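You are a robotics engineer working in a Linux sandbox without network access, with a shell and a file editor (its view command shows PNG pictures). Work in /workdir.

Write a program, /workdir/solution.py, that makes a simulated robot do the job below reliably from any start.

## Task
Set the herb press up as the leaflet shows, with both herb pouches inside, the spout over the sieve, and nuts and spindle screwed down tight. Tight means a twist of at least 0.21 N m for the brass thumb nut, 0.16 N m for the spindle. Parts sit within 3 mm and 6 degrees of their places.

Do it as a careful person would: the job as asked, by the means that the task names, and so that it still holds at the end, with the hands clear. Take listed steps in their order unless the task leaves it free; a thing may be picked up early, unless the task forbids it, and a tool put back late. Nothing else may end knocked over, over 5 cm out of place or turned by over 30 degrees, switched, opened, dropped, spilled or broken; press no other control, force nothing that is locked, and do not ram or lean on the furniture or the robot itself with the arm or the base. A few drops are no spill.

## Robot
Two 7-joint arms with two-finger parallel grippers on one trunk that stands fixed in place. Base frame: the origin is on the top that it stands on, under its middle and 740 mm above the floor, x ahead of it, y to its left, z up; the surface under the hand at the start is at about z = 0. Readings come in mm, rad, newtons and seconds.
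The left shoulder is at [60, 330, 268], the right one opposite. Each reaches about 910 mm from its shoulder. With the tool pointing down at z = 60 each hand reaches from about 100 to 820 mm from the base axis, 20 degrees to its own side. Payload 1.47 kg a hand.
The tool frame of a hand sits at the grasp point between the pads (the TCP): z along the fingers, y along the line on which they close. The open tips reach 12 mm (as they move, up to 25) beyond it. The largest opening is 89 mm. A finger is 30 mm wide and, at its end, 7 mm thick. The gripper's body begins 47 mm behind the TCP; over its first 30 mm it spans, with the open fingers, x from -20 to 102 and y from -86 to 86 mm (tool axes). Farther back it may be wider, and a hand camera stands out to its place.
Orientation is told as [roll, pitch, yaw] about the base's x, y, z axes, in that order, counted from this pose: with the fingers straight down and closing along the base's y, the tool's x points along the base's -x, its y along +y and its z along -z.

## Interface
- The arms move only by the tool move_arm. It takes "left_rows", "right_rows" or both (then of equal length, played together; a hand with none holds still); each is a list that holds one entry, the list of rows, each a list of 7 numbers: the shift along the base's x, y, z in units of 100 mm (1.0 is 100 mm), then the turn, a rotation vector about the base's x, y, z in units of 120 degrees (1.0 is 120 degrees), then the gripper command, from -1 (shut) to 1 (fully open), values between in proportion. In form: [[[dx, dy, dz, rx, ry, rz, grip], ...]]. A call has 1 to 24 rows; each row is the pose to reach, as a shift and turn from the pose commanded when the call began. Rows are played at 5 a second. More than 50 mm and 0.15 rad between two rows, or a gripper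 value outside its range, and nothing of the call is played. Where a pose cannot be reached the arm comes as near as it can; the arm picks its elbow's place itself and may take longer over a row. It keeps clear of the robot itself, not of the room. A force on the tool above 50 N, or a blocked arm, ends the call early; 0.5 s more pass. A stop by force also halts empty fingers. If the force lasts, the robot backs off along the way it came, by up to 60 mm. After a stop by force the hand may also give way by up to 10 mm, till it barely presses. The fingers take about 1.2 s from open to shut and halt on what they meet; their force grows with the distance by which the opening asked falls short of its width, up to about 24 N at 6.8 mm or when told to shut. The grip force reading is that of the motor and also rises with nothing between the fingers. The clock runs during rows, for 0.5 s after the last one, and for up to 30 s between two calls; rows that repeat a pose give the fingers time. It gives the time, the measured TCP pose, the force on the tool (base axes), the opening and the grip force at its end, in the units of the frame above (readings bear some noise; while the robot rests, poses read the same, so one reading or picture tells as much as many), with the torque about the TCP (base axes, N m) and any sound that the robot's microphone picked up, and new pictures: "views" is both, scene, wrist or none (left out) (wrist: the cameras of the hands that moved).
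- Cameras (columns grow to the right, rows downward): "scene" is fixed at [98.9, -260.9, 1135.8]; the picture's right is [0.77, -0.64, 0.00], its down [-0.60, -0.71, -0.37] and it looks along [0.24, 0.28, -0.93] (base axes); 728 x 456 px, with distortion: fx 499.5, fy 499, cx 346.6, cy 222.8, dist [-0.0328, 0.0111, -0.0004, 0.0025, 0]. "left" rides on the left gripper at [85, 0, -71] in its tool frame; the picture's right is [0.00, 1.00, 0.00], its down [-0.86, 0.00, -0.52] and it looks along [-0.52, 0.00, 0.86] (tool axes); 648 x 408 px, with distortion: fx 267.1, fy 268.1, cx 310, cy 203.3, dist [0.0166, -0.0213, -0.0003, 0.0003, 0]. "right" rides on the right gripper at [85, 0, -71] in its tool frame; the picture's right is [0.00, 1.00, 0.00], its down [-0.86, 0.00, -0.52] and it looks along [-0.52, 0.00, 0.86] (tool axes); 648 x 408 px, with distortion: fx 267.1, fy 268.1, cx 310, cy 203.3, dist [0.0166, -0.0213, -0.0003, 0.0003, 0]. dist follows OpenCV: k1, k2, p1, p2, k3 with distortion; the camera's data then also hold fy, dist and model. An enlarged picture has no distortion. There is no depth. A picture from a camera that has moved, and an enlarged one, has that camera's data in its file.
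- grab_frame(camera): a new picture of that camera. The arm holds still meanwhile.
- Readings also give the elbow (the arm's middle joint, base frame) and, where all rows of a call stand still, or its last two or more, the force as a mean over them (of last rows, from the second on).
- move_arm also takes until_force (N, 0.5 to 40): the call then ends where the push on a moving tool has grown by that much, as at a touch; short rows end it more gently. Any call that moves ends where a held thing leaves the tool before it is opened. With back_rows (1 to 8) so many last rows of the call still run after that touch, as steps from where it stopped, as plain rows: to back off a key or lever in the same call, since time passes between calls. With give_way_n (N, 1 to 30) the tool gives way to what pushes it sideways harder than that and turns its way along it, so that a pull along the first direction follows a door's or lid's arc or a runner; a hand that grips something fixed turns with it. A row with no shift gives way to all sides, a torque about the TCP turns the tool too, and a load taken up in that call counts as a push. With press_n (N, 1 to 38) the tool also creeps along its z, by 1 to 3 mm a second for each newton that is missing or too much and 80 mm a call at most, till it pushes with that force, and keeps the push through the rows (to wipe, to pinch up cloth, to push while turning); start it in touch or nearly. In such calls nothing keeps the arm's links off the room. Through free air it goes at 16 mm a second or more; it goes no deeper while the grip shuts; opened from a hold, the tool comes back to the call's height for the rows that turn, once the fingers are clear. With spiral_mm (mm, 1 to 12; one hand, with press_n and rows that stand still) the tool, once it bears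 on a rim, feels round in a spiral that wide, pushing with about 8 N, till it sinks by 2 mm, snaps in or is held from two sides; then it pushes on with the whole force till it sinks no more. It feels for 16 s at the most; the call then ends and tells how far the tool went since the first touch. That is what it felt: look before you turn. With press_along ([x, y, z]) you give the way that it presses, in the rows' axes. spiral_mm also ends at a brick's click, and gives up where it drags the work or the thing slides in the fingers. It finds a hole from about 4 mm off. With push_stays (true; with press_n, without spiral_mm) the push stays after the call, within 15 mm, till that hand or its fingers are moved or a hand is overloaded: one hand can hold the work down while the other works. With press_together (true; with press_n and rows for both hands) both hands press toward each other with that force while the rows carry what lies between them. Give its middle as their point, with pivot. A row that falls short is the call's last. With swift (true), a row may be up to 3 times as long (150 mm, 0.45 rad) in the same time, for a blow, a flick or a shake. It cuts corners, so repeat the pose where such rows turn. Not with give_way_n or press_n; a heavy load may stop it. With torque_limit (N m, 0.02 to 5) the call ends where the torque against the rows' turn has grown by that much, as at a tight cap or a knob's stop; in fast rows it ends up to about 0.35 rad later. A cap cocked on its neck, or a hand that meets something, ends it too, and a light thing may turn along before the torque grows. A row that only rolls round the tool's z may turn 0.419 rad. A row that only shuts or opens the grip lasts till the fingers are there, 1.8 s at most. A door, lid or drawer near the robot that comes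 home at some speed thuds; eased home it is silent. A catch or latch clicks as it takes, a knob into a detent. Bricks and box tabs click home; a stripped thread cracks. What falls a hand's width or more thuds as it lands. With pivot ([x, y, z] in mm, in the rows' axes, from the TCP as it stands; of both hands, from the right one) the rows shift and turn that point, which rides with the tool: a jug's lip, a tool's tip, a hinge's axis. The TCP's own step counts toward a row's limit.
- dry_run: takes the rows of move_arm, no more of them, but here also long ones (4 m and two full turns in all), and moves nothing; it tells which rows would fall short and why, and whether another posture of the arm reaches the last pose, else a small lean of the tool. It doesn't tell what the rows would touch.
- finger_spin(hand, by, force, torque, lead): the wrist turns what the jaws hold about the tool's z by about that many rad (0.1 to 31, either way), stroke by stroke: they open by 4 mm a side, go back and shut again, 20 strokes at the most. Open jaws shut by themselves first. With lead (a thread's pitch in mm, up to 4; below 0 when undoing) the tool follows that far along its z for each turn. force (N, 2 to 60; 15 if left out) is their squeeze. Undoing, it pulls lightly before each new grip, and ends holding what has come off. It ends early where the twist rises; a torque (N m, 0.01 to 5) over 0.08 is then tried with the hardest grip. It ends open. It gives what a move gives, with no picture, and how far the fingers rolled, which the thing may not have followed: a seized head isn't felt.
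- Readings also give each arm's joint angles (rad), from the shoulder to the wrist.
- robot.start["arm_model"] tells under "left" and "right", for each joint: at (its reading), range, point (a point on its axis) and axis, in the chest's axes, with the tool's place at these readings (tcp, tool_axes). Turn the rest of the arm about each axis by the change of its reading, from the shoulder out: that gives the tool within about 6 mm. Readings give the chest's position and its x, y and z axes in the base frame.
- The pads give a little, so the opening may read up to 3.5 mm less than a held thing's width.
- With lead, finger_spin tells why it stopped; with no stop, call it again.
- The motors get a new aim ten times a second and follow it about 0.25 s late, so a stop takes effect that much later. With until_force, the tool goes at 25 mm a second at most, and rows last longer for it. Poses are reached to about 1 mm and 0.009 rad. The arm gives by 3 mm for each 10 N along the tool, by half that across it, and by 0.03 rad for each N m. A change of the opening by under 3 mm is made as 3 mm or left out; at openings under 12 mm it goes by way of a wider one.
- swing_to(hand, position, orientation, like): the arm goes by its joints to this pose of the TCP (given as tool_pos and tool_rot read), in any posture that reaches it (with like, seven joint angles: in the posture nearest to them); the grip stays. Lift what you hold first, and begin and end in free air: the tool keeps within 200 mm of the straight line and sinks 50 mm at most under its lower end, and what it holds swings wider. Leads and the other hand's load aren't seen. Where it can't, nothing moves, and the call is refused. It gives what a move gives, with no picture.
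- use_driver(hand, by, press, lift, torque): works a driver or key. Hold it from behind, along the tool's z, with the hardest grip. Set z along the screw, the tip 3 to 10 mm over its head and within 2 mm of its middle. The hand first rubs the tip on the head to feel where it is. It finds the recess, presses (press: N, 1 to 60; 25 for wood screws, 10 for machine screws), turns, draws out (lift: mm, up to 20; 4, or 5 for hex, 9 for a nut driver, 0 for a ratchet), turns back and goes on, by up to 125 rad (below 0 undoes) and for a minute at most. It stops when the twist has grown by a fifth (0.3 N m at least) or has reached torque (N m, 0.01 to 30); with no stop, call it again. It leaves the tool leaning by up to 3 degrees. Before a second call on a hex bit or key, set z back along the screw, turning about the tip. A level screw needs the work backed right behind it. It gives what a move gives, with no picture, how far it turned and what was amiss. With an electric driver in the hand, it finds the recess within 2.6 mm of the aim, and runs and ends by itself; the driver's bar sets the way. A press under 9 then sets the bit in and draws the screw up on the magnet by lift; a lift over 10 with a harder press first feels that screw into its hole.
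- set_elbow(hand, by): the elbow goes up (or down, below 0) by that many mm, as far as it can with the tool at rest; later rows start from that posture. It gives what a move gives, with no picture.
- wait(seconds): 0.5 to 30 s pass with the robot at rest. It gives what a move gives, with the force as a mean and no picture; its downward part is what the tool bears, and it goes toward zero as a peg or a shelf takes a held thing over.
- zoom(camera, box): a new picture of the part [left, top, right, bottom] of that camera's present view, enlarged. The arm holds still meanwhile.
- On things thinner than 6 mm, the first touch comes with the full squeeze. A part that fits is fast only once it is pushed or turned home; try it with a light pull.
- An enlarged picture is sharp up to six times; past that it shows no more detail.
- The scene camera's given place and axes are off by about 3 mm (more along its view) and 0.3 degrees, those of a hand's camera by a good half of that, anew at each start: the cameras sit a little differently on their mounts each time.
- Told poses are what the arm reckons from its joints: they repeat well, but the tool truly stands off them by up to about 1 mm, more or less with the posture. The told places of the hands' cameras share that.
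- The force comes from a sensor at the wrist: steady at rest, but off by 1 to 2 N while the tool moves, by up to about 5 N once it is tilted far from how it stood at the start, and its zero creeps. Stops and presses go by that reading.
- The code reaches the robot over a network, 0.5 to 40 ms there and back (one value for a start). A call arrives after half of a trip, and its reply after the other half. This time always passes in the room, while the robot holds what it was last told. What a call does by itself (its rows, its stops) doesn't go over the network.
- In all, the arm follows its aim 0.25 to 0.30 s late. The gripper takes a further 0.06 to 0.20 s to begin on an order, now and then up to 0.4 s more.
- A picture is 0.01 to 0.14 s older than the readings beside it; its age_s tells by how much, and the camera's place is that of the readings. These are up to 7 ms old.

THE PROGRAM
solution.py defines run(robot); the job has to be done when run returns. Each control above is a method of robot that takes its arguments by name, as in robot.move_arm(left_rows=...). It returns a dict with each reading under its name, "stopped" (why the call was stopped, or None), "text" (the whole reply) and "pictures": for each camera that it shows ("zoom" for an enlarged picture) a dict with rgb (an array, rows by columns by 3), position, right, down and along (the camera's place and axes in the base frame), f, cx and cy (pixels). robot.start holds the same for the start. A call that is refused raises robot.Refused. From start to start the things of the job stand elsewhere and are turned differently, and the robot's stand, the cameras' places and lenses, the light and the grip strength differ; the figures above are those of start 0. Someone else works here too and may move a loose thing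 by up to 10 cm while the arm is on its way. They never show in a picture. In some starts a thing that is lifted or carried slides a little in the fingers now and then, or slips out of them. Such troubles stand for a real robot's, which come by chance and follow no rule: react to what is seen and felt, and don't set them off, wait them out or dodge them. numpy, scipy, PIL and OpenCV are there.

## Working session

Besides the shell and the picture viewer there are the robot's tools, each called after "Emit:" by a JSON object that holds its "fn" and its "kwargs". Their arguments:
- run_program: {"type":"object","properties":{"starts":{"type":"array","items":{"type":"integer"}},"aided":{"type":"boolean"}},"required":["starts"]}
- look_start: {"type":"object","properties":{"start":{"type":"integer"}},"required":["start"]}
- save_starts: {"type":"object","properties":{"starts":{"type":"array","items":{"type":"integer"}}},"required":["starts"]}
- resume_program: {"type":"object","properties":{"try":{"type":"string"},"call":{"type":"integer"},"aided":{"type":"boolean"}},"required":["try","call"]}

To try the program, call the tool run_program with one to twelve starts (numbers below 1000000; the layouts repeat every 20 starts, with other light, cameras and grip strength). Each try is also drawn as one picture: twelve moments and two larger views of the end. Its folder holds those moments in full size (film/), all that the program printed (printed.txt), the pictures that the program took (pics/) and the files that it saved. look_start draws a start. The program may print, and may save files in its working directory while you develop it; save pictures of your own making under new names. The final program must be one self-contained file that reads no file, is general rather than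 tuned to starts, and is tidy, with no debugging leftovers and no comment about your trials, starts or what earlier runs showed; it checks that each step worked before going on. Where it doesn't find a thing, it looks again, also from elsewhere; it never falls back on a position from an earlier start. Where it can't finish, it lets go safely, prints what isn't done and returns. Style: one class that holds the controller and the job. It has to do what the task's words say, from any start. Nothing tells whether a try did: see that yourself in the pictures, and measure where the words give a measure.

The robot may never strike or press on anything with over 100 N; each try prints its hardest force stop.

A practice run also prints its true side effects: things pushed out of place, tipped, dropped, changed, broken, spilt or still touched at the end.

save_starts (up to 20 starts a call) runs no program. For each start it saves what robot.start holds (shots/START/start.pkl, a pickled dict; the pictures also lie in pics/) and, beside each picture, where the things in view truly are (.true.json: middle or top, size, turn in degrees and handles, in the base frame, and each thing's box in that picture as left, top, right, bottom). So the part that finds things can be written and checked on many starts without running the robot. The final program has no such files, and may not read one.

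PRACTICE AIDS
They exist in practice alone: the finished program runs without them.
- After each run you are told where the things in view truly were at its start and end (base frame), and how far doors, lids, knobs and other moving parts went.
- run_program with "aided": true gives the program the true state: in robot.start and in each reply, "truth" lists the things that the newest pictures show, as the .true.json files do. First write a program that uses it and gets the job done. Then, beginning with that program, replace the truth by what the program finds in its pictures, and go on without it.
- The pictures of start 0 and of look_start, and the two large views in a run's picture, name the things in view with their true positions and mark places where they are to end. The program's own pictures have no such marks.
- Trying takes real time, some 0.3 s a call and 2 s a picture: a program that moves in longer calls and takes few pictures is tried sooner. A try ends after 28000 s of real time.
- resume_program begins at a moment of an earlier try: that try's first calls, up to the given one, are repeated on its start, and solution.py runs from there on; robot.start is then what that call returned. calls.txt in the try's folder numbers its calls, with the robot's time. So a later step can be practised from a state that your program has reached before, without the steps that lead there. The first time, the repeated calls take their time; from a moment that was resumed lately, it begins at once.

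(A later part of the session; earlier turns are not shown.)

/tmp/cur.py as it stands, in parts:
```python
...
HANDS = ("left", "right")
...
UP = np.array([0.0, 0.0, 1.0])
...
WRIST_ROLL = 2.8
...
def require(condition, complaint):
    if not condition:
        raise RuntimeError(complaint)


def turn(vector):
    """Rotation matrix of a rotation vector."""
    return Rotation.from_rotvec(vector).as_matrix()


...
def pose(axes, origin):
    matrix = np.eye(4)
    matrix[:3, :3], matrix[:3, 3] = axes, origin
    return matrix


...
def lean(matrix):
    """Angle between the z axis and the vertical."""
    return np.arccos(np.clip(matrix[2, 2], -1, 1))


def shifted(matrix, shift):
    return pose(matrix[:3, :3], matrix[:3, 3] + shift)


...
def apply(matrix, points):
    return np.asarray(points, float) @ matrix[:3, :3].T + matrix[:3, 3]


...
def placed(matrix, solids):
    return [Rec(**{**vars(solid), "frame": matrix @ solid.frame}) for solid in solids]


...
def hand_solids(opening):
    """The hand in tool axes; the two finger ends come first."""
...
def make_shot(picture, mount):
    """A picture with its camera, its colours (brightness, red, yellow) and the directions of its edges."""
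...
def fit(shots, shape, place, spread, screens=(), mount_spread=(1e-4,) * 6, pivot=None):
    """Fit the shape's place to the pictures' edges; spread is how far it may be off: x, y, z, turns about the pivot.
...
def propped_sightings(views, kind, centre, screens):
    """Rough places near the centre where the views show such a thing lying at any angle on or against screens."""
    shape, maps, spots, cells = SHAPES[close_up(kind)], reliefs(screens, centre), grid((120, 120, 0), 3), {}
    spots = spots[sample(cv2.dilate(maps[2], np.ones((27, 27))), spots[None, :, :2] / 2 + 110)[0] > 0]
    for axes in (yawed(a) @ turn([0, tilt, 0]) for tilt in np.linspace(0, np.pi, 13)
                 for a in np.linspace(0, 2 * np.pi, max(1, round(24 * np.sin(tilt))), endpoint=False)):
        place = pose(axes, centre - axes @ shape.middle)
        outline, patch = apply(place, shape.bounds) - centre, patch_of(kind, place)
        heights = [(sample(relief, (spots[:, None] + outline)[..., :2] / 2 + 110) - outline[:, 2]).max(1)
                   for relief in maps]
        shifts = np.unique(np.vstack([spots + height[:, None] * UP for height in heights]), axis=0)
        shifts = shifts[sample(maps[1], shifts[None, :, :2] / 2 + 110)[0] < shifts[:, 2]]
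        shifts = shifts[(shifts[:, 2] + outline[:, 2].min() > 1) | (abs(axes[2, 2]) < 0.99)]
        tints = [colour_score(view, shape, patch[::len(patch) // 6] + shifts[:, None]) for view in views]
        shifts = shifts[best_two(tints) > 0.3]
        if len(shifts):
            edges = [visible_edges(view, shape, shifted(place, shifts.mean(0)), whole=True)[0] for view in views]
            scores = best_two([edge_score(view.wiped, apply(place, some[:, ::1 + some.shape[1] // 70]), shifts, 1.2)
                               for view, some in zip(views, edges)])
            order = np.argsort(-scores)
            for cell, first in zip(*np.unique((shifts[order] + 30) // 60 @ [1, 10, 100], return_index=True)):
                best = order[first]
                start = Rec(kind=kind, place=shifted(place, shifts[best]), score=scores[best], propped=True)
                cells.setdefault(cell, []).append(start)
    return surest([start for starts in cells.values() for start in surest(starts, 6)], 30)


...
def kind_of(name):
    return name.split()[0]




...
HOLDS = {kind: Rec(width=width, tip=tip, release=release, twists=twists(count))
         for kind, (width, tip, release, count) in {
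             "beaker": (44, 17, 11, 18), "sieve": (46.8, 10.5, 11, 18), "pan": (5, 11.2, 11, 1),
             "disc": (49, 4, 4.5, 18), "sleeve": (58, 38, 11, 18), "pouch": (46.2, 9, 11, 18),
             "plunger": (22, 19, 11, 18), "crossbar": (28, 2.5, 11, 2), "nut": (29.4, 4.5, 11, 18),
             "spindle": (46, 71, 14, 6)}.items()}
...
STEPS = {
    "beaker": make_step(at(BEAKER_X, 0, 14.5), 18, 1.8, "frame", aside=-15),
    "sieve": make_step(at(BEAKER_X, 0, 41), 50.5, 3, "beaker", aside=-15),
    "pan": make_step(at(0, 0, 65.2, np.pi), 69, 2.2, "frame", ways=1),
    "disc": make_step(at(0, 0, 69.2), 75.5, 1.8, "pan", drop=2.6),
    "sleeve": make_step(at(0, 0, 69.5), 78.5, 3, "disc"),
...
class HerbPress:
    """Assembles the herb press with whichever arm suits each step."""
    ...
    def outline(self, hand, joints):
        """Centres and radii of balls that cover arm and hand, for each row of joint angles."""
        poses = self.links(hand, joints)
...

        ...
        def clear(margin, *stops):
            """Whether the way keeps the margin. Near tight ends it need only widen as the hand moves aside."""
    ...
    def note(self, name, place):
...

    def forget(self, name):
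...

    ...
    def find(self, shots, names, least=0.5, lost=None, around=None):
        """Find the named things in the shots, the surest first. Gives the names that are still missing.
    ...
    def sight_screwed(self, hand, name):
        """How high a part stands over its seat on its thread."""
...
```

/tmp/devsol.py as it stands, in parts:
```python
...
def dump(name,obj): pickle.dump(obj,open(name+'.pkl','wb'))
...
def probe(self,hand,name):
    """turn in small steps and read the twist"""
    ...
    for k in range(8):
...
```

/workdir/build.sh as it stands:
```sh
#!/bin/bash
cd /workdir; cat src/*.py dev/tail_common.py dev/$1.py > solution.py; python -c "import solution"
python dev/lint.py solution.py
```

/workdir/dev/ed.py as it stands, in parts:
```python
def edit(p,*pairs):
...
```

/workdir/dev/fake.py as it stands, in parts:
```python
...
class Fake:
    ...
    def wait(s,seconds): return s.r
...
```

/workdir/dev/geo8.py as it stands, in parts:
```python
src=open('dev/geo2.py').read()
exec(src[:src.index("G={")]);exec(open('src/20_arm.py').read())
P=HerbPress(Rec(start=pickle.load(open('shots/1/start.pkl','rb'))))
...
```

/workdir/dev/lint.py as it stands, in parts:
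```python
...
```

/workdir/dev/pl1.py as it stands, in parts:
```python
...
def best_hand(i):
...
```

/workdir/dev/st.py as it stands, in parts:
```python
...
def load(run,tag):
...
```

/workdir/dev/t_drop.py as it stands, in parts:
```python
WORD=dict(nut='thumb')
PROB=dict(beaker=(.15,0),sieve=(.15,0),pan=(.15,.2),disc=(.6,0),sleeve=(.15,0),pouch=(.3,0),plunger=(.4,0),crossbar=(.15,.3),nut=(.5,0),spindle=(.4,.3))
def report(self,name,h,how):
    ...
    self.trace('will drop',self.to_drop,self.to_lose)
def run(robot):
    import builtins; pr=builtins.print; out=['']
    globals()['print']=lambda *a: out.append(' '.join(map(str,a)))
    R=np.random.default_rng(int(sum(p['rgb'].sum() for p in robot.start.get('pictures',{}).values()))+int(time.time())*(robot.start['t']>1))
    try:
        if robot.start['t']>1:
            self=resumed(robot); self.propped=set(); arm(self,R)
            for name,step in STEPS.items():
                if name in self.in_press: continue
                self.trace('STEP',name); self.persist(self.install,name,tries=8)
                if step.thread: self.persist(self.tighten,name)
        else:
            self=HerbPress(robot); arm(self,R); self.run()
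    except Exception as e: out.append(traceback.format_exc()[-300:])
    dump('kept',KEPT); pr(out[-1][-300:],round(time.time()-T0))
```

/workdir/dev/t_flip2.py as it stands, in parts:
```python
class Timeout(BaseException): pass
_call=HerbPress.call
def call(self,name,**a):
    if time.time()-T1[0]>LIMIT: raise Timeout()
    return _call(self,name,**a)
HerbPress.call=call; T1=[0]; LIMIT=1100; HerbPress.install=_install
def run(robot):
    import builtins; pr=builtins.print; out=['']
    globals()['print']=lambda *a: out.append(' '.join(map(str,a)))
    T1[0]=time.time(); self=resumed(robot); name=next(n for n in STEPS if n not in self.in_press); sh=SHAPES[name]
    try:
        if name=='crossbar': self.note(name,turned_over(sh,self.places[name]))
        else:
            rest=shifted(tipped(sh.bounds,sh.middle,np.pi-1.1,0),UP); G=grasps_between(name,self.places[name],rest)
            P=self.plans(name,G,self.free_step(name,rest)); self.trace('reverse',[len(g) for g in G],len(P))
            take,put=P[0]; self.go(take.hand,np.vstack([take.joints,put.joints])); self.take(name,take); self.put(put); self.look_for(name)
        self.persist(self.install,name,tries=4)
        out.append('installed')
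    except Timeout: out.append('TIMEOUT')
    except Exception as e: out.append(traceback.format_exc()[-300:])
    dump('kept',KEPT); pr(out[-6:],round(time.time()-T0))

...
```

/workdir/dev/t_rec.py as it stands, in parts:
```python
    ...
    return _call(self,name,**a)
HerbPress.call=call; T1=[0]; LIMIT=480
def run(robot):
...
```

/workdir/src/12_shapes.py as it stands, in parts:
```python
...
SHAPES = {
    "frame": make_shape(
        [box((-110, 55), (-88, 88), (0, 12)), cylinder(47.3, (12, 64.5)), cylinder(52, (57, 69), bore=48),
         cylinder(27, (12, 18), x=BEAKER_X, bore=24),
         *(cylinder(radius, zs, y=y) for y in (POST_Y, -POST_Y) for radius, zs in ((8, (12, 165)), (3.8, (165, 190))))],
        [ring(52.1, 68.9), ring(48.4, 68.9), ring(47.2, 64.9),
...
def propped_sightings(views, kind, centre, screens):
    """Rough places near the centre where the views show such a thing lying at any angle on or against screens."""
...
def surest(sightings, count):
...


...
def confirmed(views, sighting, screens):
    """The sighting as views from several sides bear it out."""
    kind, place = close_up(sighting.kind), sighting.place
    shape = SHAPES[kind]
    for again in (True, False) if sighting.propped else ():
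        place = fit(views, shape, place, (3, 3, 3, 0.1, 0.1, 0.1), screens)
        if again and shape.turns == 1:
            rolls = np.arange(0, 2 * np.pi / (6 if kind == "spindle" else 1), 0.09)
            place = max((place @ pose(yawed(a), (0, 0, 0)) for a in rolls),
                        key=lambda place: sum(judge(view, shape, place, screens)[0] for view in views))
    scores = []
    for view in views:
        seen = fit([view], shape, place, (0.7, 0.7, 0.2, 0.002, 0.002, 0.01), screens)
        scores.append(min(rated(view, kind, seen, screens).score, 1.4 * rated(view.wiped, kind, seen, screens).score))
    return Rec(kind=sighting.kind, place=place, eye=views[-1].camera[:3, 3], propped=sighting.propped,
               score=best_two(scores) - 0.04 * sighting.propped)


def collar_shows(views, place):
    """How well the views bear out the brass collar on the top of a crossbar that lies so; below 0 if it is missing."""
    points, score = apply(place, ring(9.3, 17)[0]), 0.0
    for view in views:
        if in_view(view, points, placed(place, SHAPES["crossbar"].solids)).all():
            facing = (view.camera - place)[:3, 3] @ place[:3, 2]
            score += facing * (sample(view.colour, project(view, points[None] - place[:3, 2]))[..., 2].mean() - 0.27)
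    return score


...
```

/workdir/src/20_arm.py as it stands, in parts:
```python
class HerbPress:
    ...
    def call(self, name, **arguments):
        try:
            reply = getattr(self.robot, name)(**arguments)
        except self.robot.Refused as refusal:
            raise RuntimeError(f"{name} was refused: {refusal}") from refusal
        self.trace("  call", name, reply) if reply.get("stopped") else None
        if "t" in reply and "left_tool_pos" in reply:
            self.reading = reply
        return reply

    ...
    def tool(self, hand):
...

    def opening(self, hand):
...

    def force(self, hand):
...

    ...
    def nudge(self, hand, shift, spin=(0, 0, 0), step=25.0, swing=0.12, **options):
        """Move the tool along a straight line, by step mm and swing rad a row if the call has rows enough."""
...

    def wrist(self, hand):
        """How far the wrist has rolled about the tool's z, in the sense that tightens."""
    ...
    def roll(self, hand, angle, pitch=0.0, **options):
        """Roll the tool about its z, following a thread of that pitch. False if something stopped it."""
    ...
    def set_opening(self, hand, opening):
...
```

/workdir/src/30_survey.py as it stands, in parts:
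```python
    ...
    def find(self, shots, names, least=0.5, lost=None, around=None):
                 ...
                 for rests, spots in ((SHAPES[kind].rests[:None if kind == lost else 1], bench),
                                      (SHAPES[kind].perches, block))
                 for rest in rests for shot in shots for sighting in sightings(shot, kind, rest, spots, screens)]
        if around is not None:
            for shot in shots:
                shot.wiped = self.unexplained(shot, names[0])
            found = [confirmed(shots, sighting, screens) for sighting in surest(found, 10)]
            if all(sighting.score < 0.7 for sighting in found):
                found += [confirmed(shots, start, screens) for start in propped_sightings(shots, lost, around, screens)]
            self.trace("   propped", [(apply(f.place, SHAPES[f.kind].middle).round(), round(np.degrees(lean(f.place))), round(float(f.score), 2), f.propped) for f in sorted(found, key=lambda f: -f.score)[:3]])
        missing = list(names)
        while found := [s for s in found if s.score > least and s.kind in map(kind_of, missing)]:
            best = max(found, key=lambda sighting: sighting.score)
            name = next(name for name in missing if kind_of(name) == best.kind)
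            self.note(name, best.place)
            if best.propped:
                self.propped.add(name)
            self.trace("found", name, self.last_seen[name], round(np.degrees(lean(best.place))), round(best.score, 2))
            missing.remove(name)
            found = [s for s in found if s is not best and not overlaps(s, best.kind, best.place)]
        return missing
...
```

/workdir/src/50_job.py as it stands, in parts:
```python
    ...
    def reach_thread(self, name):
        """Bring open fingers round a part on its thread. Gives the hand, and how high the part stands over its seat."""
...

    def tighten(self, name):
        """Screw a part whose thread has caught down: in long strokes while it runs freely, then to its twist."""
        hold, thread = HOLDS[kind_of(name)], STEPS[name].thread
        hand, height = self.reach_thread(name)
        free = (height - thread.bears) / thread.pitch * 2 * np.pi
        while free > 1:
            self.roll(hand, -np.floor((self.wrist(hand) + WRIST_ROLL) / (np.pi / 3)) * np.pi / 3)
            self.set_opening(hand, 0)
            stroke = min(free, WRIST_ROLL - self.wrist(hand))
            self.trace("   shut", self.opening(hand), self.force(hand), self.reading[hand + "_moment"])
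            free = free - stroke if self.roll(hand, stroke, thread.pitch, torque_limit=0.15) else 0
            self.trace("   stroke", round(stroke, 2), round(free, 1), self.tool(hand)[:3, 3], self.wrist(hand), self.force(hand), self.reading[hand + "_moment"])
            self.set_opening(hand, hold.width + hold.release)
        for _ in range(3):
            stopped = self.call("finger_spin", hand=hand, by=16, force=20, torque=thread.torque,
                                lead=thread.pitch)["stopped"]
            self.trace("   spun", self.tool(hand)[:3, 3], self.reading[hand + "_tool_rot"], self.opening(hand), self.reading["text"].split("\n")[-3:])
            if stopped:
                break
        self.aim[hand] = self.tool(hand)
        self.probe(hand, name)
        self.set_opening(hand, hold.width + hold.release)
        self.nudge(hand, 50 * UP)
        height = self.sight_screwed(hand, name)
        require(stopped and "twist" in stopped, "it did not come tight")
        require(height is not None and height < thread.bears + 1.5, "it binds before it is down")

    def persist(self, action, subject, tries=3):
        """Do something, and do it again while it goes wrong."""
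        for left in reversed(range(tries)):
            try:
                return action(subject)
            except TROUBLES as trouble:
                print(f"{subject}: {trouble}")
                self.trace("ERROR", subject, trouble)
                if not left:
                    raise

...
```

```bash
cd /workdir && ls -la dev/pr*; cat dev/pr6.py; cat dev/pr_set.py | head -40
```

```text
-rw-r--r-- 1 agent agent 61762601 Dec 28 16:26 dev/pr.pkl
-rw-r--r-- 1 agent agent      736 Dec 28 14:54 dev/pr1.py
-rw-r--r-- 1 agent agent     1845 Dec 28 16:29 dev/pr2.py
-rw-r--r-- 1 agent agent     1024 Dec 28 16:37 dev/pr3.py
-rw-r--r-- 1 agent agent      248 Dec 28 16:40 dev/pr4.py
-rw-r--r-- 1 agent agent     1711 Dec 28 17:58 dev/pr5.py
-rw-r--r-- 1 agent agent      679 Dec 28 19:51 dev/pr6.py
-rw-r--r-- 1 agent agent     1104 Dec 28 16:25 dev/pr_set.py
exec(open('/workdir/dev/vz.py').read())
K=pickle.load(open('/workdir/runs/028_start64/kept.pkl','rb'))
sh=SHAPES['crossbar']
for i in range(0,48,4):
    V=[shot_of(d,d['mount']) for d in K[i:i+3]]; P=K[i+3]['places'].get('crossbar')
    if P is None: continue
    P=P if P[0,2]<0 else turned_over(sh,P)
    print(i,[round(collar_shows(V,f),1) for f in (P,turned_over(sh,P))])
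d=K[0]
del K
K=pickle.load(open('/workdir/runs/027_start64/kept.pkl','rb'))
V=[shot_of(d,d['mount']) for d in K[83:86]] if len(K)>86 else []
for i,d in enumerate(K[:12]):
    P=K[20]['places']['crossbar']; print([round(collar_shows([shot_of(d,d['mount'])],f),1) for f in (P,turned_over(sh,P))],end=' ')
# dataset of shots in which a lost part was searched for on the press
import pickle,re,glob,sys,numpy as np
out=[]
for r in sorted(glob.glob('/workdir/runs/026_*')):
    L=open(r+'/log.txt').read().split('\n'); K=pickle.load(open(r+'/kept.pkl','rb')); step=None; cnt={}
    for a,b in zip(L,L[1:]):
        if ' STEP ' in a: step=a.split('STEP ')[1]
        if '[shot' in a and 'propped' in b:
            d=K[int(a.split()[2])]; cnt[step]=cnt.get(step,0)+1
            if cnt[step]<=8: out.append(dict(d,name=step,run=r[-2:],i=int(a.split()[2]),line=b))
pickle.dump(out,open('/workdir/dev/pr.pkl','wb'))
for d in out:
    F=d['places']['frame'][:3,3]; k=d['name'].split()[0]; m=re.search(r'array\(\[(.*?)\]\), (\d+), ([\d.]+), (\w+)',d['line'])
    if not m: print(d['run'],d['i'],'none'); continue
    p=np.array(eval(m[1])); T=sorted((t for t in d['truth'] or [] if k in t['name']),key=lambda t:np.linalg.norm(t['centre']-p))
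    print(d['run'],d['i'],d['name'],int(d['pic']['f']),'|',(p-F).round().astype(int),m[2],m[3],m[4][0],'|',*[f"{(t['centre']-F).round().astype(int)} {t['tilt']}" for t in T])
```

```bash
cd /workdir && cat dev/vz.py; cat > dev/tv_set.py <<'EOF'
# triple views round a spot, with truth, where the part lay off the bench or tilted
import pickle,re,glob,sys,numpy as np
out=[]
for r in sorted(glob.glob('/workdir/runs/027_*')+glob.glob('/workdir/runs/034_*')):
    try: K=pickle.load(open(r+'/kept.pkl','rb'))
    except Exception: continue
    L=open(r+'/log.txt').read().split('\n'); step=None; shots=[]; cnt={}
    for l in L:
        if ' STEP ' in l: step=l.split('STEP ')[1]
        if '[shot' in l: shots.append(int(l.split()[2]))
        if 'propped' in l:
            V=[K[i] for i in shots[-3:]]; w=dict(nut='thumb').get(step.split()[0],step.split()[0])
            c=np.mean([v['tool'][:3,3] for v in V],0)
            T=[t for v in V for t in v['truth'] or [] if w in t['name'] and np.hypot(*(t['centre']-c)[:2])<110 and not any(np.linalg.norm(t['centre']-P[:3,3])<25 for n,P in V[-1]['places'].items() if n!=step and n.split()[0]==step.split()[0])]
            if not T: continue
            t=T[-1]; F=V[-1]['places']['frame'][:3,3]
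            if np.hypot(*(t['centre']-F)[:2])>140: continue
            cnt[step]=cnt.get(step,0)+1
            if cnt[step]<=2:
                out.append(dict(views=V,name=step,run=r[-11:],truth=t,line=l)); print(r[-11:],step,np.round(t['centre']-F),t.get('tilt'),l[:90])
    del K
pickle.dump(out,open('/workdir/dev/tv.pkl','wb'))
EOF
python dev/tv_set.py
```

```text
import sys,time,pickle,glob
sys.path.insert(0,'/workdir/dev')
for f in sorted(glob.glob('/workdir/src/[01]*.py')): exec(open(f).read())
np.set_printoptions(precision=2,suppress=True,linewidth=170)
from data import *
def shot_of(d,mount=np.eye(4)):
    s=make_shot(d['pic'],mount); s.screens=placed(d['tool'],hand_solids(d.get('w',89))[:-2]); s.rgb=d['pic']['rgb']; return s
def draw(s,items,k=1,crop=None):
    im=cv2.resize(s.rgb[:,:,::-1],None,fx=k,fy=k,interpolation=cv2.INTER_CUBIC); U=[]
    for j,(shape,place,*scr) in enumerate(items):
        e,_=visible_edges(s,shape,place,*scr); u=project(s,apply(place,e[0])); U.append(u)
        for p in u: cv2.circle(im,tuple(np.round(((p+.5)*k-.5)*16).astype(int)),10,[(255,0,255),(255,255,0),(0,255,255),(0,0,255)][j%4],-1,cv2.LINE_AA,4)
    if crop and len(np.vstack(U)):
        U=np.vstack(U)*k; c=(U.max(0)+U.min(0))/2; r=max(np.ptp(U,axis=0)/[1.58,1])*.6
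        M=np.array([[1,0,-c[0]+r*1.58],[0,1,-c[1]+r]],float); im=cv2.warpAffine(im,M,(int(r*3.16),int(r*2)))
    return im
def sheet(ims,cols,out='/workdir/dev/a.png',w=640):
    ims=[cv2.resize(i,(w,int(w*.633)),interpolation=cv2.INTER_AREA) for i in ims]
    while len(ims)%cols: ims.append(ims[0]*0)
    cv2.imwrite(out,np.vstack([np.hstack(ims[i:i+cols]) for i in range(0,len(ims),cols)]))
def rest_of(t):
    k=t['kind']; c=t['c']
    if k=='spindle':
        if t['tilt']<20: return pose(np.eye(3),[c[0],c[1],4])
        return None
    if k=='crossbar': return pose(yawed(t['yaw']+np.pi/2),[c[0],c[1],0])
    if k=='leaflet': return pose(yawed(t['yaw']+np.pi/2),[c[0]-96,c[1],0])
    return pose(yawed(t['yaw']),[c[0],c[1],30 if k=='nut' else 0])
027_start65 pan [ 1. -5. 81.] 4 186    propped [(array([400., -67.,  80.]), 4, 0.76, True), (array([400., -67.,  81.]), 17
027_start66 disc [-20. -15.  86.] 31 414    propped [(array([378., -73.,  85.]), 31, 0.81, True), (array([379., -73.,  88.]), 2
027_start67 sieve [-70.  33.  38.] 75 188    propped [(array([326., -26.,  38.]), 75, 0.68, True), (array([331., -29.,  41.]), 1
027_start67 sieve [-70.  33.  38.] 75 235    propped [(array([326., -27.,  37.]), 75, 0.63, True), (array([327., -17.,  39.]), 1
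027_start68 disc [-41.   9.  95.] 0 420    propped [(array([ 305., -103.,   94.]), 0, 0.84, True), (array([ 306., -103.,   94.
027_start71 pan [-37. -17.  82.] 0 242    propped [(array([ 261., -125.,   86.]), 5, 0.51, True), (array([ 258., -126.,   78.
027_start71 pan [-37. -17.  82.] 0 326    propped [(array([ 284., -140.,   81.]), 0, 0.68, True), (array([ 260., -125.,   80.
027_start72 beaker [-78.  22.  37.] 0 118    propped [(array([318., -38.,  36.]), 0, 0.87, True), (array([317., -40.,  38.]), 11
027_start73 beaker [95. 20. 18.] 0 91    propped [(array([440.,  61.,  18.]), 0, 0.93, False), (array([441.,  61.,  18.]), 0,
027_start74 disc [46. 73. 20.] 0 220    propped [(array([442.,  14.,  17.]), 2, 0.84, True), (array([442.,  13.,  16.]), 5,
027_start75 plunger [ 21.   2. 150.] 0 554    propped [(array([ 365., -110.,  150.]), 0, 0.76, True), (array([ 365., -110.,  150.
034_start76 disc [-73.  64.  20.] 180 243    propped [(array([320.,   4.,  17.]), 179, 0.69, True), (array([321.,   4.,  20.]), 
034_start78 pouch 2 [  2.  50. 113.] 93 491    propped [(array([397., -12., 112.]), 88, 0.36, True), (array([396., -13., 112.]), 9
034_start78 pouch 2 [  2.  50. 113.] 93 559    propped [(array([397., -13., 114.]), 90, 0.42, True), (array([397., -13., 114.]), 9
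034_start79 disc [-13. -21.  87.] 32 236    propped [(array([ 332., -128.,   85.]), 31, 0.83, True), (array([ 333., -128.,   87
034_start79 disc [-11. -22.  86.] 32 293    propped [(array([ 334., -130.,   86.]), 31, 0.82, True), (array([ 335., -130.,   90
034_start80 beaker [-129.   26.   26.] 30 142    propped [(array([269., -36.,  25.]), 30, 0.83, True), (array([268., -36.,  26.]), 1
034_start80 disc [24. 10. 87.] 32 394    propped [(array([419., -50.,  86.]), 32, 0.85, True), (array([420., -51.,  86.]), 4
034_start80 disc [24. 10. 87.] 33 452    propped [(array([419., -50.,  85.]), 32, 0.85, True), (array([416., -50.,  89.]), 3
034_start81 nut 2 [ -4. 106.   8.] 0 899    propped [(array([344., 146.,   5.]), 11, 0.65, True), (array([343., 147.,   4.]), 1
034_start81 nut 2 [ -4. 106.   8.] 0 927    propped [(array([344., 146.,   8.]), 0, 0.76, False), (array([344., 146.,   8.]), 0
034_start82 disc [ 15. -19.  87.] 33 240    propped [(array([410., -79.,  85.]), 32, 0.82, True), (array([412., -79.,  86.]), 4
034_start82 disc [ 14. -19.  87.] 33 297    propped [(array([410., -79.,  89.]), 33, 0.8, True), (array([410., -80.,  90.]), 42
034_start83 sieve [ -85. -103.   19.] 155 156    propped [(array([310., 137.,  17.]), 158, 0.67, True), (array([310., 137.,  16.]), 
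034_start83 sieve [ -86. -110.   18.] 160 240    propped [(array([309., 131.,  17.]), 165, 0.66, True), (array([309., 131.,  16.]), 
034_start84 disc [24.  2. 87.] 33 263    propped [(array([420., -55.,  88.]), 33, 0.84, True), (array([419., -56.,  86.]), 3
034_start84 disc [25.  5. 86.] 31 318    propped [(array([419., -55.,  87.]), 32, 0.84, True), (array([419., -55.,  87.]), 3
034_start85 disc [-18.  16.  87.] 33 258    propped [(array([378., -45.,  86.]), 32, 0.83, True), (array([378., -45.,  86.]), 3
034_start85 disc [-20.  15.  87.] 32 324    propped [(array([377., -45.,  86.]), 32, 0.78, True), (array([378., -45.,  87.]), 3
```

```bash
cd /workdir && cat >> dev/pl1.py <<'EOF'
D=pickle.load(open('/workdir/dev/tv.pkl','rb'))
if not any('77' in d['run'] for d in D):
    for ids in ((354,357,360),(411,414,417),(437,442,445)):
        V=[]
        for i in ids:
            s=best_hand(i); pic=json.load(open(M[str(i)][:-3]+'json')); pic['rgb']=s.rgb.copy()
            V.append(dict(pic=pic,tool=s.tool,w=70,hand=s.hand,mount=self.mount[s.hand],places=dict(self.places)))
        D.append(dict(views=V,name='plunger',run='034_start77',truth=dict(centre=self.places['frame'][:3,3]+[-58,0,98],tilt=128),line=''))
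    pickle.dump(D,open('/workdir/dev/tv.pkl','wb'))
EOF
python dev/pl1.py >/dev/null; cat > dev/tv_ev.py <<'EOF'
import sys,pickle,re,time,glob,json,numpy as np,importlib
m=importlib.import_module(sys.argv[1]) if sys.path.insert(0,'/tmp') is None else 0; globals().update({k:v for k,v in vars(m).items() if not k.startswith('__')})
cv2.setNumThreads(1)
np.set_printoptions(precision=1,suppress=True,linewidth=200)
HerbPress.trace=lambda s,*a:None; SC=[]
_c=m.confirmed
def c(*a):
    r=_c(*a); SC.append(r.score); return r
m.confirmed=c
D=pickle.load(open('/workdir/dev/tv.pkl','rb'))
for j,d in enumerate(D):
    if len(sys.argv)>2 and str(j) not in sys.argv[2].split(','): continue
    S=pickle.load(open(f"/workdir/runs/{d['run']}/state_{d['name']}.pkl",'rb')); self=HerbPress.__new__(HerbPress); vars(self).update(S); self.propped=set()
    for n in list(self.places): self.forget(n)
    for n,P in d['views'][-1]['places'].items(): self.note(n,P)
    shots=[]
    for v in d['views']:
        s=make_shot(v['pic'],v['mount']); s.screens=placed(v['tool'],hand_solids(v['w'])[:-2]); shots.append(s)
    t=time.time(); SC.clear(); c0=np.array(d['truth']['centre'],float); miss=self.find(shots,[d['name']],.3,kind_of(d['name']),(c0+[15,-10,0])*[1,1,0])
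    if miss: print(j,d['run'],d['name'],'MISS'); continue
    P=self.places[d['name']]; print(j,d['run'],d['name'],self.last_seen[d['name']]-c0,round(np.degrees(lean(P))),d['truth']['tilt'],round(max(SC),2),round(time.time()-t))
EOF
cat src/*.py > /tmp/v_old.py
python - <<'EOF'
s=open('/tmp/v_old.py').read()
a="np.vstack([spots + height[:, None] * UP for height in heights])"
assert a in s
s=s.replace(a,"np.vstack([spots + (height[:, None] - sag) * UP for height in heights for sag in (0, 5)])")
a="        shifts = shifts[(shifts[:, 2] + outline[:, 2].min() > 1) | (abs(axes[2, 2]) < 0.99)]"
assert a in s
s=s.replace(a,"        shifts = shifts[shifts[:, 2] + outline[:, 2].min() > (1 if abs(axes[2, 2]) > 0.99 else -1)]")
open('/tmp/v_new.py','w').write(s)
EOF
(python dev/tv_ev.py v_old > /tmp/o_old.txt 2>&1 &  python dev/tv_ev.py v_new > /tmp/o_new.txt 2>&1; wait); paste -d'|' /tmp/o_old.txt <(cut -d' ' -f4- /tmp/o_new.txt)
```

```text
Still running in the background as job /tmp/bash_jobs.1000/c3b82f2e9e44 (pid 1624).
```

```bash
cd /workdir && cat > /tmp/e3.py <<'EOF'
exec(open('/workdir/dev/ed.py').read())
edit('src/20_arm.py',
("""            raise RuntimeError(f"{name} was refused""","""            with contextlib.suppress(self.robot.Refused):       # a call that was broken off may have moved an arm
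                self.reading = self.robot.wait(seconds=0.5)
                self.aim = {hand: self.tool(hand) for hand in HANDS}
            raise RuntimeError(f"{name} was refused"""))
edit('src/50_job.py',
(('    def tighten(self, name):','    def persist('),
'''    def screw(self, hand, name, height):
        """Turn a part down from that height: in long strokes while it runs freely, then to its twist. True if tight."""
        hold, thread = HOLDS[kind_of(name)], STEPS[name].thread
        free = (height - thread.bears) / thread.pitch * 2 * np.pi
        while free > 1:
            self.roll(hand, -np.floor((self.wrist(hand) + WRIST_ROLL) / (np.pi / 3)) * np.pi / 3)
            self.set_opening(hand, 0)
            stroke = min(free, WRIST_ROLL - self.wrist(hand))
            self.trace("   shut", self.opening(hand), self.force(hand), self.reading[hand + "_moment"])
            free = free - stroke if self.roll(hand, stroke, thread.pitch, torque_limit=0.15) else 0
            self.trace("   stroke", round(stroke, 2), round(free, 1), self.tool(hand)[:3, 3], self.wrist(hand), self.force(hand), self.reading[hand + "_moment"])
            self.set_opening(hand, hold.width + hold.release)
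        for _ in range(3):
            reply = self.call("finger_spin", hand=hand, by=16, force=20, torque=thread.torque, lead=thread.pitch)
            self.aim[hand] = self.tool(hand)
            self.trace("   spun", self.tool(hand)[:3, 3], self.reading[hand + "_tool_rot"], self.opening(hand), self.reading["text"].split("\\n")[-3:])
            if reply["stopped"]:
                self.probe(hand, name)
                return "twist" in reply["stopped"]
        return False

    def tighten(self, name):
        """Screw a part whose thread has caught down tight, and see that it is down."""
        hold = HOLDS[kind_of(name)]
        hand, height = self.reach_thread(name)
        try:
            tight = self.screw(hand, name, height)
        finally:
            self.set_opening(hand, hold.width + hold.release)
            self.nudge(hand, 50 * UP)
        height = self.sight_screwed(hand, name)
        require(tight, "it did not come tight")
        require(height is not None and height < STEPS[name].thread.bears + 1.5, "it binds before it is down")

'''))
EOF
python /tmp/e3.py; cat /tmp/o_old.txt /tmp/o_new.txt
```

```text
(no output)
```

```bash
cat /tmp/o_old.txt /tmp/o_new.txt; ps aux | grep tv_ev | head
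```

```text
0 027_start65 pan [ 1.7  0.1 -0.5] 4 4 0.66 73
1 027_start66 disc [ 1.1  0.8 -0.7] 31 31 0.81 22
2 027_start67 sieve [-0.1  0.5 -0.3] 75 75 0.68 20
3 027_start67 sieve [ 0.1  0.4 -1.3] 75 75 0.63 19
4 027_start68 disc [-0.1 -1.  -1. ] 0 0 0.84 19
5 027_start71 pan [ 21.4 -14.   -1.9] 177 0 0.61 74
6 027_start71 pan [ 21.9 -14.   -0.1] 179 0 0.64 74
7 027_start72 beaker [ 0.5 -0.9 -1.4] 0 0 0.87 32
8 027_start73 beaker [-0.5  0.7  0.1] 0 0 0.93 7
9 027_start74 disc [ 0.4  1.  -2.8] 2 0 0.84 17
10 027_start75 plunger [-0.5 -0.6  0.3] 0 0 0.76 28
11 034_start76 disc [-1.2 -0.7 -1.8] 173 180 0.7 15
12 034_start78 pouch 2 [-0.4 -1.4 -1.1] 88 93 0.35 15
13 034_start78 pouch 2 [ 0.4 -3.3  0.9] 76 93 0.39 16
14 034_start79 disc [-0.6  1.6 -1.5] 31 32 0.83 17
15 034_start79 disc [-0.2  1.4 -0.2] 32 32 0.82 16
16 034_start80 beaker [ 1.1 -1.2 -0.9] 30 30 0.83 25
17 034_start80 disc [-0.2 -0.4 -1.3] 32 32 0.85 21
18 034_start80 disc [-0.4 -0.4 -1.8] 32 33 0.85 21
19 034_start81 nut 2 [ 1.4  0.6 -2.5] 12 0 0.64 11
20 034_start81 nut 2 [ 1.4  0.2 -0.1] 0 0 0.76 2
21 034_start82 disc [-0.8  1.2 -0.1] 29 33 0.73 16
22 034_start82 disc [0.4 0.2 2.3] 33 33 0.8 16
23 034_start83 sieve [-0.2  0.6 -2.6] 162 155 0.57 18
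24 034_start83 sieve [-0.3  0.8 -1.4] 165 160 0.66 19
25 034_start84 disc [0.3 1.  0.5] 33 33 0.84 16
26 034_start84 disc [-0.4  1.2  0. ] 37 31 0.78 17
27 034_start85 disc [ 0.1 -0.6 -1.2] 32 33 0.83 19
28 034_start85 disc [ 0.5 -0.1 -0.9] 32 32 0.78 21
29 034_start77 plunger MISS
30 034_start77 plunger [-1.5 -2.3  5.4] 121 128 0.43 34
31 034_start77 plunger MISS
agent     1781  0.0  0.0   4320  2664 ?        S    02:46   0:00 grep tv_ev
```

```bash
cat /tmp/bash_jobs.1000/c3b82f2e9e44/stdout
```

```text
0 027_start65 pan [ 1.7  0.1 -0.5] 4 4 0.66 73|[ 1.7  0.1 -0.5] 4 4 0.66 90
1 027_start66 disc [ 1.1  0.8 -0.7] 31 31 0.81 22|[ 1.1  0.8 -0.7] 31 31 0.81 28
2 027_start67 sieve [-0.1  0.5 -0.3] 75 75 0.68 20|[-0.1  0.5 -0.6] 75 75 0.68 25
3 027_start67 sieve [ 0.1  0.4 -1.3] 75 75 0.63 19|[ 0.1  0.4 -1.3] 75 75 0.63 25
4 027_start68 disc [-0.1 -1.  -1. ] 0 0 0.84 19|[-0.1 -1.  -1. ] 0 0 0.84 26
5 027_start71 pan [ 21.4 -14.   -1.9] 177 0 0.61 74|[ 23.3 -14.1  -2.1] 166 0 0.48 95
6 027_start71 pan [ 21.9 -14.   -0.1] 179 0 0.64 74|[ 21.9 -14.   -0.1] 179 0 0.64 95
7 027_start72 beaker [ 0.5 -0.9 -1.4] 0 0 0.87 32|[ 0.5 -0.9 -1.4] 0 0 0.87 48
8 027_start73 beaker [-0.5  0.7  0.1] 0 0 0.93 7|[-0.5  0.7  0.1] 0 0 0.93 8
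9 027_start74 disc [ 0.4  1.  -2.8] 2 0 0.84 17|[ 0.4  1.  -2.9] 2 0 0.84 22
10 027_start75 plunger [-0.5 -0.6  0.3] 0 0 0.76 28|[-0.5 -0.6  0.3] 0 0 0.76 40
11 034_start76 disc [-1.2 -0.7 -1.8] 173 180 0.7 15|[-1.2 -0.7 -2.1] 173 180 0.69 20
12 034_start78 pouch 2 [-0.4 -1.4 -1.1] 88 93 0.35 15|2 [-0.7 -1.  -6. ] 90 93 0.35 18
13 034_start78 pouch 2 [ 0.4 -3.3  0.9] 76 93 0.39 16|2 [-0.2 -0.4 -6. ] 92 93 0.37 20
14 034_start79 disc [-0.6  1.6 -1.5] 31 32 0.83 17|[-0.6  1.6 -1.5] 31 32 0.83 21
15 034_start79 disc [-0.2  1.4 -0.2] 32 32 0.82 16|[-0.2  1.4 -0.1] 32 32 0.83 20
16 034_start80 beaker [ 1.1 -1.2 -0.9] 30 30 0.83 25|[ 1.1 -1.2 -0.9] 30 30 0.83 31
17 034_start80 disc [-0.2 -0.4 -1.3] 32 32 0.85 21|[-0.3 -0.5 -1.5] 31 32 0.85 30
18 034_start80 disc [-0.4 -0.4 -1.8] 32 33 0.85 21|[-0.4 -0.4 -1.8] 32 33 0.85 30
19 034_start81 nut 2 [ 1.4  0.6 -2.5] 12 0 0.64 11|2 [ 1.4  0.6 -2.5] 12 0 0.64 16
20 034_start81 nut 2 [ 1.4  0.2 -0.1] 0 0 0.76 2|2 [ 1.4  0.2 -0.1] 0 0 0.76 2
21 034_start82 disc [-0.8  1.2 -0.1] 29 33 0.73 16|[-0.5  0.1 -1.7] 32 33 0.82 23
22 034_start82 disc [0.4 0.2 2.3] 33 33 0.8 16|[ 0.2 -0.3  2.5] 38 33 0.72 25
23 034_start83 sieve [-0.2  0.6 -2.6] 162 155 0.57 18|[-0.4 -0.3 -2.3] 156 155 0.68 25
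24 034_start83 sieve [-0.3  0.8 -1.4] 165 160 0.66 19|[-0.3  0.8 -1.4] 165 160 0.66 25
25 034_start84 disc [0.3 1.  0.5] 33 33 0.84 16|[-0.5 -0.2 -1.9] 32 33 0.81 21
26 034_start84 disc [-0.4  1.2  0. ] 37 31 0.78 17|[-0.6  0.9 -0.1] 35 31 0.79 22
27 034_start85 disc [ 0.1 -0.6 -1.2] 32 33 0.83 19|[ 0.1 -0.6 -1.3] 32 33 0.83 24
28 034_start85 disc [ 0.5 -0.1 -0.9] 32 32 0.78 21|[ 0.5 -0.1 -0.9] 32 32 0.78 24
29 034_start77 plunger MISS|[-2.   0.4  0.6] 120 128 0.53 39
30 034_start77 plunger [-1.5 -2.3  5.4] 121 128 0.43 34|[-2.7  1.4 -0.6] 118 128 0.57 41
31 034_start77 plunger MISS|[ 0.1 -0.3 -0.8] 127 128 0.61 44
```

```bash
cd /workdir && cat > /tmp/e4.py <<'EOF'
exec(open('/workdir/dev/ed.py').read())
edit('src/12_shapes.py',
("np.vstack([spots + height[:, None] * UP for height in heights])","np.vstack([spots + (z[:, None] - sag) * UP for z in heights for sag in (0, 5)])"),
("        shifts = shifts[(shifts[:, 2] + outline[:, 2].min() > 1) | (abs(axes[2, 2]) < 0.99)]","        shifts = shifts[shifts[:, 2] + outline[:, 2].min() > (1 if abs(axes[2, 2]) > 0.99 else -1)]"),
("def collar_shows(",'''def jiggled(sighting):
    """The sighting a little higher, lower and tipped four ways, to be fitted anew."""
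    middle = apply(sighting.place, SHAPES[sighting.kind].middle)
    for x, y, z in np.vstack([np.eye(3), -np.eye(3)]) * (0.13, 0.13, 4):
        axes = turn([x, y, 0])
        yield Rec(kind=sighting.kind, place=pose(axes, middle + z * UP - axes @ middle) @ sighting.place, propped=True)


def collar_shows('''))
edit('src/30_survey.py',
("""                found += [confirmed(shots, start, screens) for start in propped_sightings(shots, lost, around, screens)]
""","""                found += [confirmed(shots, start, screens) for start in propped_sightings(shots, lost, around, screens)]
            for _ in range(2):
                found += [confirmed(shots, start, screens)
                          for best in surest(found, 1) if best.propped for start in jiggled(best)]
"""))
EOF
python /tmp/e4.py; cat src/*.py > /tmp/v_new.py; (python -u dev/tv_ev.py v_new 5,9,11,12,13,19,14 > /tmp/o1.txt 2>&1 &  python -u dev/tv_ev.py v_new 22,26,29,30,31,17,18,25,24,0 > /tmp/o2.txt 2>&1; wait); cat /tmp/o1.txt /tmp/o2.txt
```

```text
5 027_start71 pan [ 22.4 -13.9  -0.3] 179 0 0.66 125
9 027_start74 disc [ 0.4  0.9 -2.6] 2 0 0.84 28
11 034_start76 disc [-1.3 -0.8 -0.9] 176 180 0.72 24
12 034_start78 pouch 2 [-0.9 -1.5 -2. ] 95 93 0.37 21
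13 034_start78 pouch 2 [ 0.  -0.5 -3.1] 86 93 0.44 23
14 034_start79 disc [-0.6  1.7 -1.2] 31 32 0.83 27
19 034_start81 nut 2 [ 0.8  0.  -4.7] 3 0 0.7 19
0 027_start65 pan [ 1.6 -0.7 -0.1] 4 4 0.76 123
17 034_start80 disc [-0.3 -0.5 -1.5] 32 32 0.87 36
18 034_start80 disc [-0.3 -0.7 -1.7] 32 33 0.85 34
22 034_start82 disc [0.4 0.2 2.1] 33 33 0.8 27
24 034_start83 sieve [-0.1  0.3 -1.4] 160 160 0.68 27
25 034_start84 disc [-0.4 -0.2 -1.9] 32 33 0.82 27
26 034_start84 disc [-1.   0.4  1.1] 32 31 0.84 27
29 034_start77 plunger [-0.1 -0.  -0.4] 127 128 0.59 48
30 034_start77 plunger [ 0.2 -0.2 -1.2] 128 128 0.64 50
31 034_start77 plunger [ 0.1 -0.3 -0.8] 128 128 0.62 47
```

```bash
cd /workdir && cat > /tmp/e5.py <<'EOF'
exec(open('/workdir/dev/ed.py').read())
edit('src/12_shapes.py',
("""        place = fit(views, shape, place, (3, 3, 3, 0.1, 0.1, 0.1), screens)
""","""        place = fit(views, shape, place, (3, 3, 3, 0.1, 0.1, 0.1), screens)
        place = shifted(place, max(0, -apply(place, shape.bounds)[:, 2].min()) * UP)
"""))
EOF
python /tmp/e5.py; sed -i "s#runs/027_\*#runs/0[23][47]_*#; s/LIMIT=480/LIMIT=520/" dev/t_rec.py; ./build.sh t_rec; for s in 79 80 82 84 85; do t=$(grep "DROP disc" runs/034_start$s/log.txt | cut -d' ' -f1); awk -v t=$t -v s=$s '$4=="wait" && $2>t-1 && $2<t+1 {print s, $0}' runs/034_start$s/calls.txt; done
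```

```text
79 136 210.2 s wait
80 229 375.2 s wait
82 137 220.5 s wait
84 152 237.8 s wait
85 132 233.7 s wait
```

Emit:
{"fn": "resume_program", "kwargs": {"try": "034_start79", "call": 136, "aided": true}}

```text
start 79: the program ran to its end; ended at 410 s after 100 calls; force stops 0; side effects: none; picture: runs/035_start79/film.png
truly, at the start (base frame, mm): white beaker middle [134.0, -110.0, 18.0], turned -121.0 degrees; red sieve middle [253.0, 215.0, 11.0], turned 75.0 degrees; drip pan middle [244.0, 91.0, 12.0], turned -85.0 degrees; drain disc middle [374.0, 249.0, 5.0], turned 151.0 degrees; perforated sleeve middle [408.0, 84.0, 31.0], turned -63.0 degrees; herb pouch middle [517.0, 100.0, 10.0], turned 0.0 degrees; herb pouch middle [100.0, 115.0, 10.0], turned -100.0 degrees; white plunger middle [186.0, -324.0, 18.0], turned -77.0 degrees; green crossbar middle [351.0, -390.0, 8.0], turned -88.0 degrees; brass thumb nut middle [436.0, -295.0, 38.0], turned 90.0 degrees; brass thumb nut middle [436.0, -345.0, 38.0], turned 90.0 degrees; spindle middle [430.0, -435.0, 23.0], turned -88.0 degrees; press frame middle [319.0, -110.0, 95.0], turned -90.0 degrees; press leaflet middle [591.0, -360.0, 133.0], turned -91.0 degrees
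truly, at the end (base frame, mm): white beaker middle [267.0, -110.0, 33.0], turned 59.0 degrees; red sieve middle [267.0, -110.0, 52.0], turned 75.0 degrees; drip pan middle [330.0, -109.0, 78.0], turned -91.0 degrees; drain disc middle [346.0, -109.0, 75.0], turned 45.0 degrees; perforated sleeve middle [408.0, 84.0, 31.0], turned -63.0 degrees; herb pouch middle [517.0, 100.0, 10.0], turned 0.0 degrees; herb pouch middle [100.0, 115.0, 10.0], turned -100.0 degrees; white plunger middle [186.0, -324.0, 18.0], turned -77.0 degrees; green crossbar middle [351.0, -390.0, 8.0], turned -88.0 degrees; brass thumb nut middle [436.0, -295.0, 38.0], turned 90.0 degrees; brass thumb nut middle [436.0, -345.0, 38.0], turned 90.0 degrees; spindle middle [430.0, -435.0, 23.0], turned -88.0 degrees; press frame middle [318.0, -110.0, 95.0], turned -90.0 degrees; press leaflet middle [591.0, -360.0, 133.0], turned -91.0 degrees
['', 'disc: it does not sit right', 'disc: the fingers do not get down round it', 'disc: it does not sit right', 'installed'] 1017
```

```bash
cd /workdir; grep -v "shot" runs/035_start79/log.txt | cut -c1-200
```

```text
210 resume /workdir/runs/034_start79/log.txt disc right
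212    frame [-0.05  0.24 -0.22] 0.76
212    seated disc [ 0.48 -1.86 -0.01] [ 0.04 -0.01 -0.  ] [0.   0.   0.42 0.  ]
213    frame [-0.1   0.05 -0.37] 0.77
213    seated disc [ 1.97  3.02 -0.  ] [ 0.04 -0.08  0.  ] [0.05 0.   0.35 0.  ]
216    frame [ 0.    0.11 -0.11] 0.81
216    seated disc [-2.82 -0.44  0.01] [-0.02  0.05  0.  ] [0.   0.   0.39 0.  ]
216    frame [-0.07  0.06 -0.09] 0.82
216    seated disc [-5.74 -6.42 13.22] [ 0.32  0.46 -0.  ] [0.17 0.14 0.5  0.  ]
236    propped [(array([ 332., -129.,   86.]), 32, 0.82, True), (array([ 333., -129.,   86.]), 32, 0.82, True), (array([ 333., -129.,   86.]), 32, 0.82, True)]
236 found disc [ 332.5  -128.52   86.13] 32 0.82
236    marks 0.79
236 take disc right 3 41 None [ 0.52 -0.12  0.    2.36  0.24  1.17 -1.15] [ 0.57  0.26  0.    2.13  0.09  0.54 -0.29]
272    seen [ 331.6  -130.52   82.66] [ 0.43 -0.02  0.34] 0.56 0.91
273   call move_arm stopped in row 4 (right hand): the force on the tool changed by as much as was asked; the commanded pose now lies on the row's line, as far along as the tool go
276 ERROR disc the fingers do not get down round it
278    frame [ 0.31  0.35 -0.33] 0.79
278    seated disc [ 0.41 -1.07  0.01] [-0.04  0.01  0.  ] [0.   0.   0.39 0.  ]
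279    frame [ 0.15 -0.32 -0.15] 0.8
279    seated disc [ 1.2   3.48 -0.03] [ 0.04 -0.06 -0.  ] [0.05 0.   0.37 0.  ]
280    frame [-0.05 -0.19 -0.25] 0.82
280    seated disc [-1.41  1.88  0.01] [-0.09 -0.05  0.  ] [0.   0.   0.41 0.  ]
280    frame [ 0.04  0.04 -0.3 ] 0.78
280    seated disc [-6.94 -2.47 13.51] [ 0.28 -1.24  0.  ] [0.2  0.19 0.55 0.  ]
298    propped [(array([ 332., -129.,   85.]), 32, 0.82, True), (array([ 332., -129.,   85.]), 32, 0.82, True), (array([ 332., -129.,   85.]), 32, 0.81, True)]
298 found disc [ 332.36 -128.61   85.35] 32 0.82
298    marks 0.74
298 take disc left 3 41 None [0.56 0.5  0.45 1.62 0.02 1.31 2.52] [ 0.74  0.48  0.    1.74 -0.28  0.93  1.7 ]
340    seen [ 331.5  -130.93   82.27] [ 0.46 -0.35  0.75] 0.558 0.88
344    seen [ 331.41 -130.81   82.08] [-0.08  0.11 -0.19] 0.563 0.85
346    grip 48.0 26.8 [1.  0.2 0.4]
347    lifted 48.0 27.3 [0.3 0.2 0. ]
353    load [-1.28  0.39 -0.42] [ 0.05 -0.58  0.03] 0.85
361    down [0. 0. 0.] [ 0.31 -0.19 -2.81] [ 0.4  0.1 -0.1] 48.0
363    let go 52.0 [0.5 0.  0. ]
381    propped [(array([508., -37.,   4.]), 0, 0.89, False), (array([508., -35.,   4.]), 0, 0.89, False), (array([509., -36.,   5.]), 0, 0.89, False)]
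381 found disc [508.18 -36.58   4.38] 0 0.89
381    marks 0.91
381 take disc right 48 12 frame [ 0.58  0.36  0.    1.94 -0.    0.84  0.93] [ 0.66 -0.21  0.    2.58 -0.    0.77  1.71]
390    seen [509.04 -36.48  -0.01] [0.86 0.1  0.11] 0.0 0.8
395    seen [508.99 -36.97  -0.11] [-0.05 -0.49 -0.1 ] 0.0 0.89
397    grip 47.2 26.7 [ 0.8  0.1 -0.2]
398    lifted 47.2 27.0 [ 0.3  0.3 -0.8]
402    load [0.33 0.38 0.3 ] [ 0.01  0.04 -0.  ] 0.83
402    frame [-0.56 -0.26  0.01] 0.82
407    down [0.13 0.36 0.  ] [0.05 0.17 0.08] [0.2 0.6 0. ] 47.2
410    let go 51.5 [ 0.4  0.  -0.4]
410    frame [0.16 0.01 0.05] 0.79
410    seated disc [-0.17  1.1   0.22] [0.57 0.24 0.  ] [0.85 0.84 1.   1.  ]
```

```bash
cd /workdir && python - <<'EOF'
s=open('dev/t_drop.py').read()
s=s.replace("PROB=dict(beaker=(.15,0),sieve=(.15,0),pan=(.15,.2),disc=(.6,0),sleeve=(.15,0),pouch=(.3,0),plunger=(.4,0),crossbar=(.15,.3),nut=(.5,0),spindle=(.4,.3))",
"PROB=dict(beaker=(.1,.1),sieve=(.15,.1),pan=(.15,.15),disc=(.5,.1),sleeve=(.3,.15),pouch=(.2,.1),plunger=(.3,.15),crossbar=(.3,.2),nut=(.2,.1),spindle=(.3,.3))")
s=s.replace("def run(robot):","""class Timeout(BaseException): pass
_call=HerbPress.call
def call(self,name,**a):
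    if self.reading['t']-getattr(self,'t_step',1e9)>800: raise Timeout()
    return _call(self,name,**a)
HerbPress.call=call
_persist=HerbPress.persist
def persist(self,action,subject,tries=3):
    if action.__name__=='tighten': return
    self.t_step=self.reading['t']
    return _persist(self,action,subject,tries)
HerbPress.persist=persist
def run(robot):""")
s=s.replace("    except Exception as e: out","    except Timeout: out.append('TIMEOUT')\n    except Exception as e: out")
open('dev/t_drop.py','w').write(s)
EOF
rm -f runs/034_start{79,80,82,84,85}/kept.pkl; df -h /workdir | tail -1; ./build.sh t_drop
```

```text
/dev/vda        252G   15G   67G  19% /
NO ATTRIBUTE t_step
NO ATTRIBUTE test_rng
NO ATTRIBUTE to_drop
NO ATTRIBUTE to_lose
```

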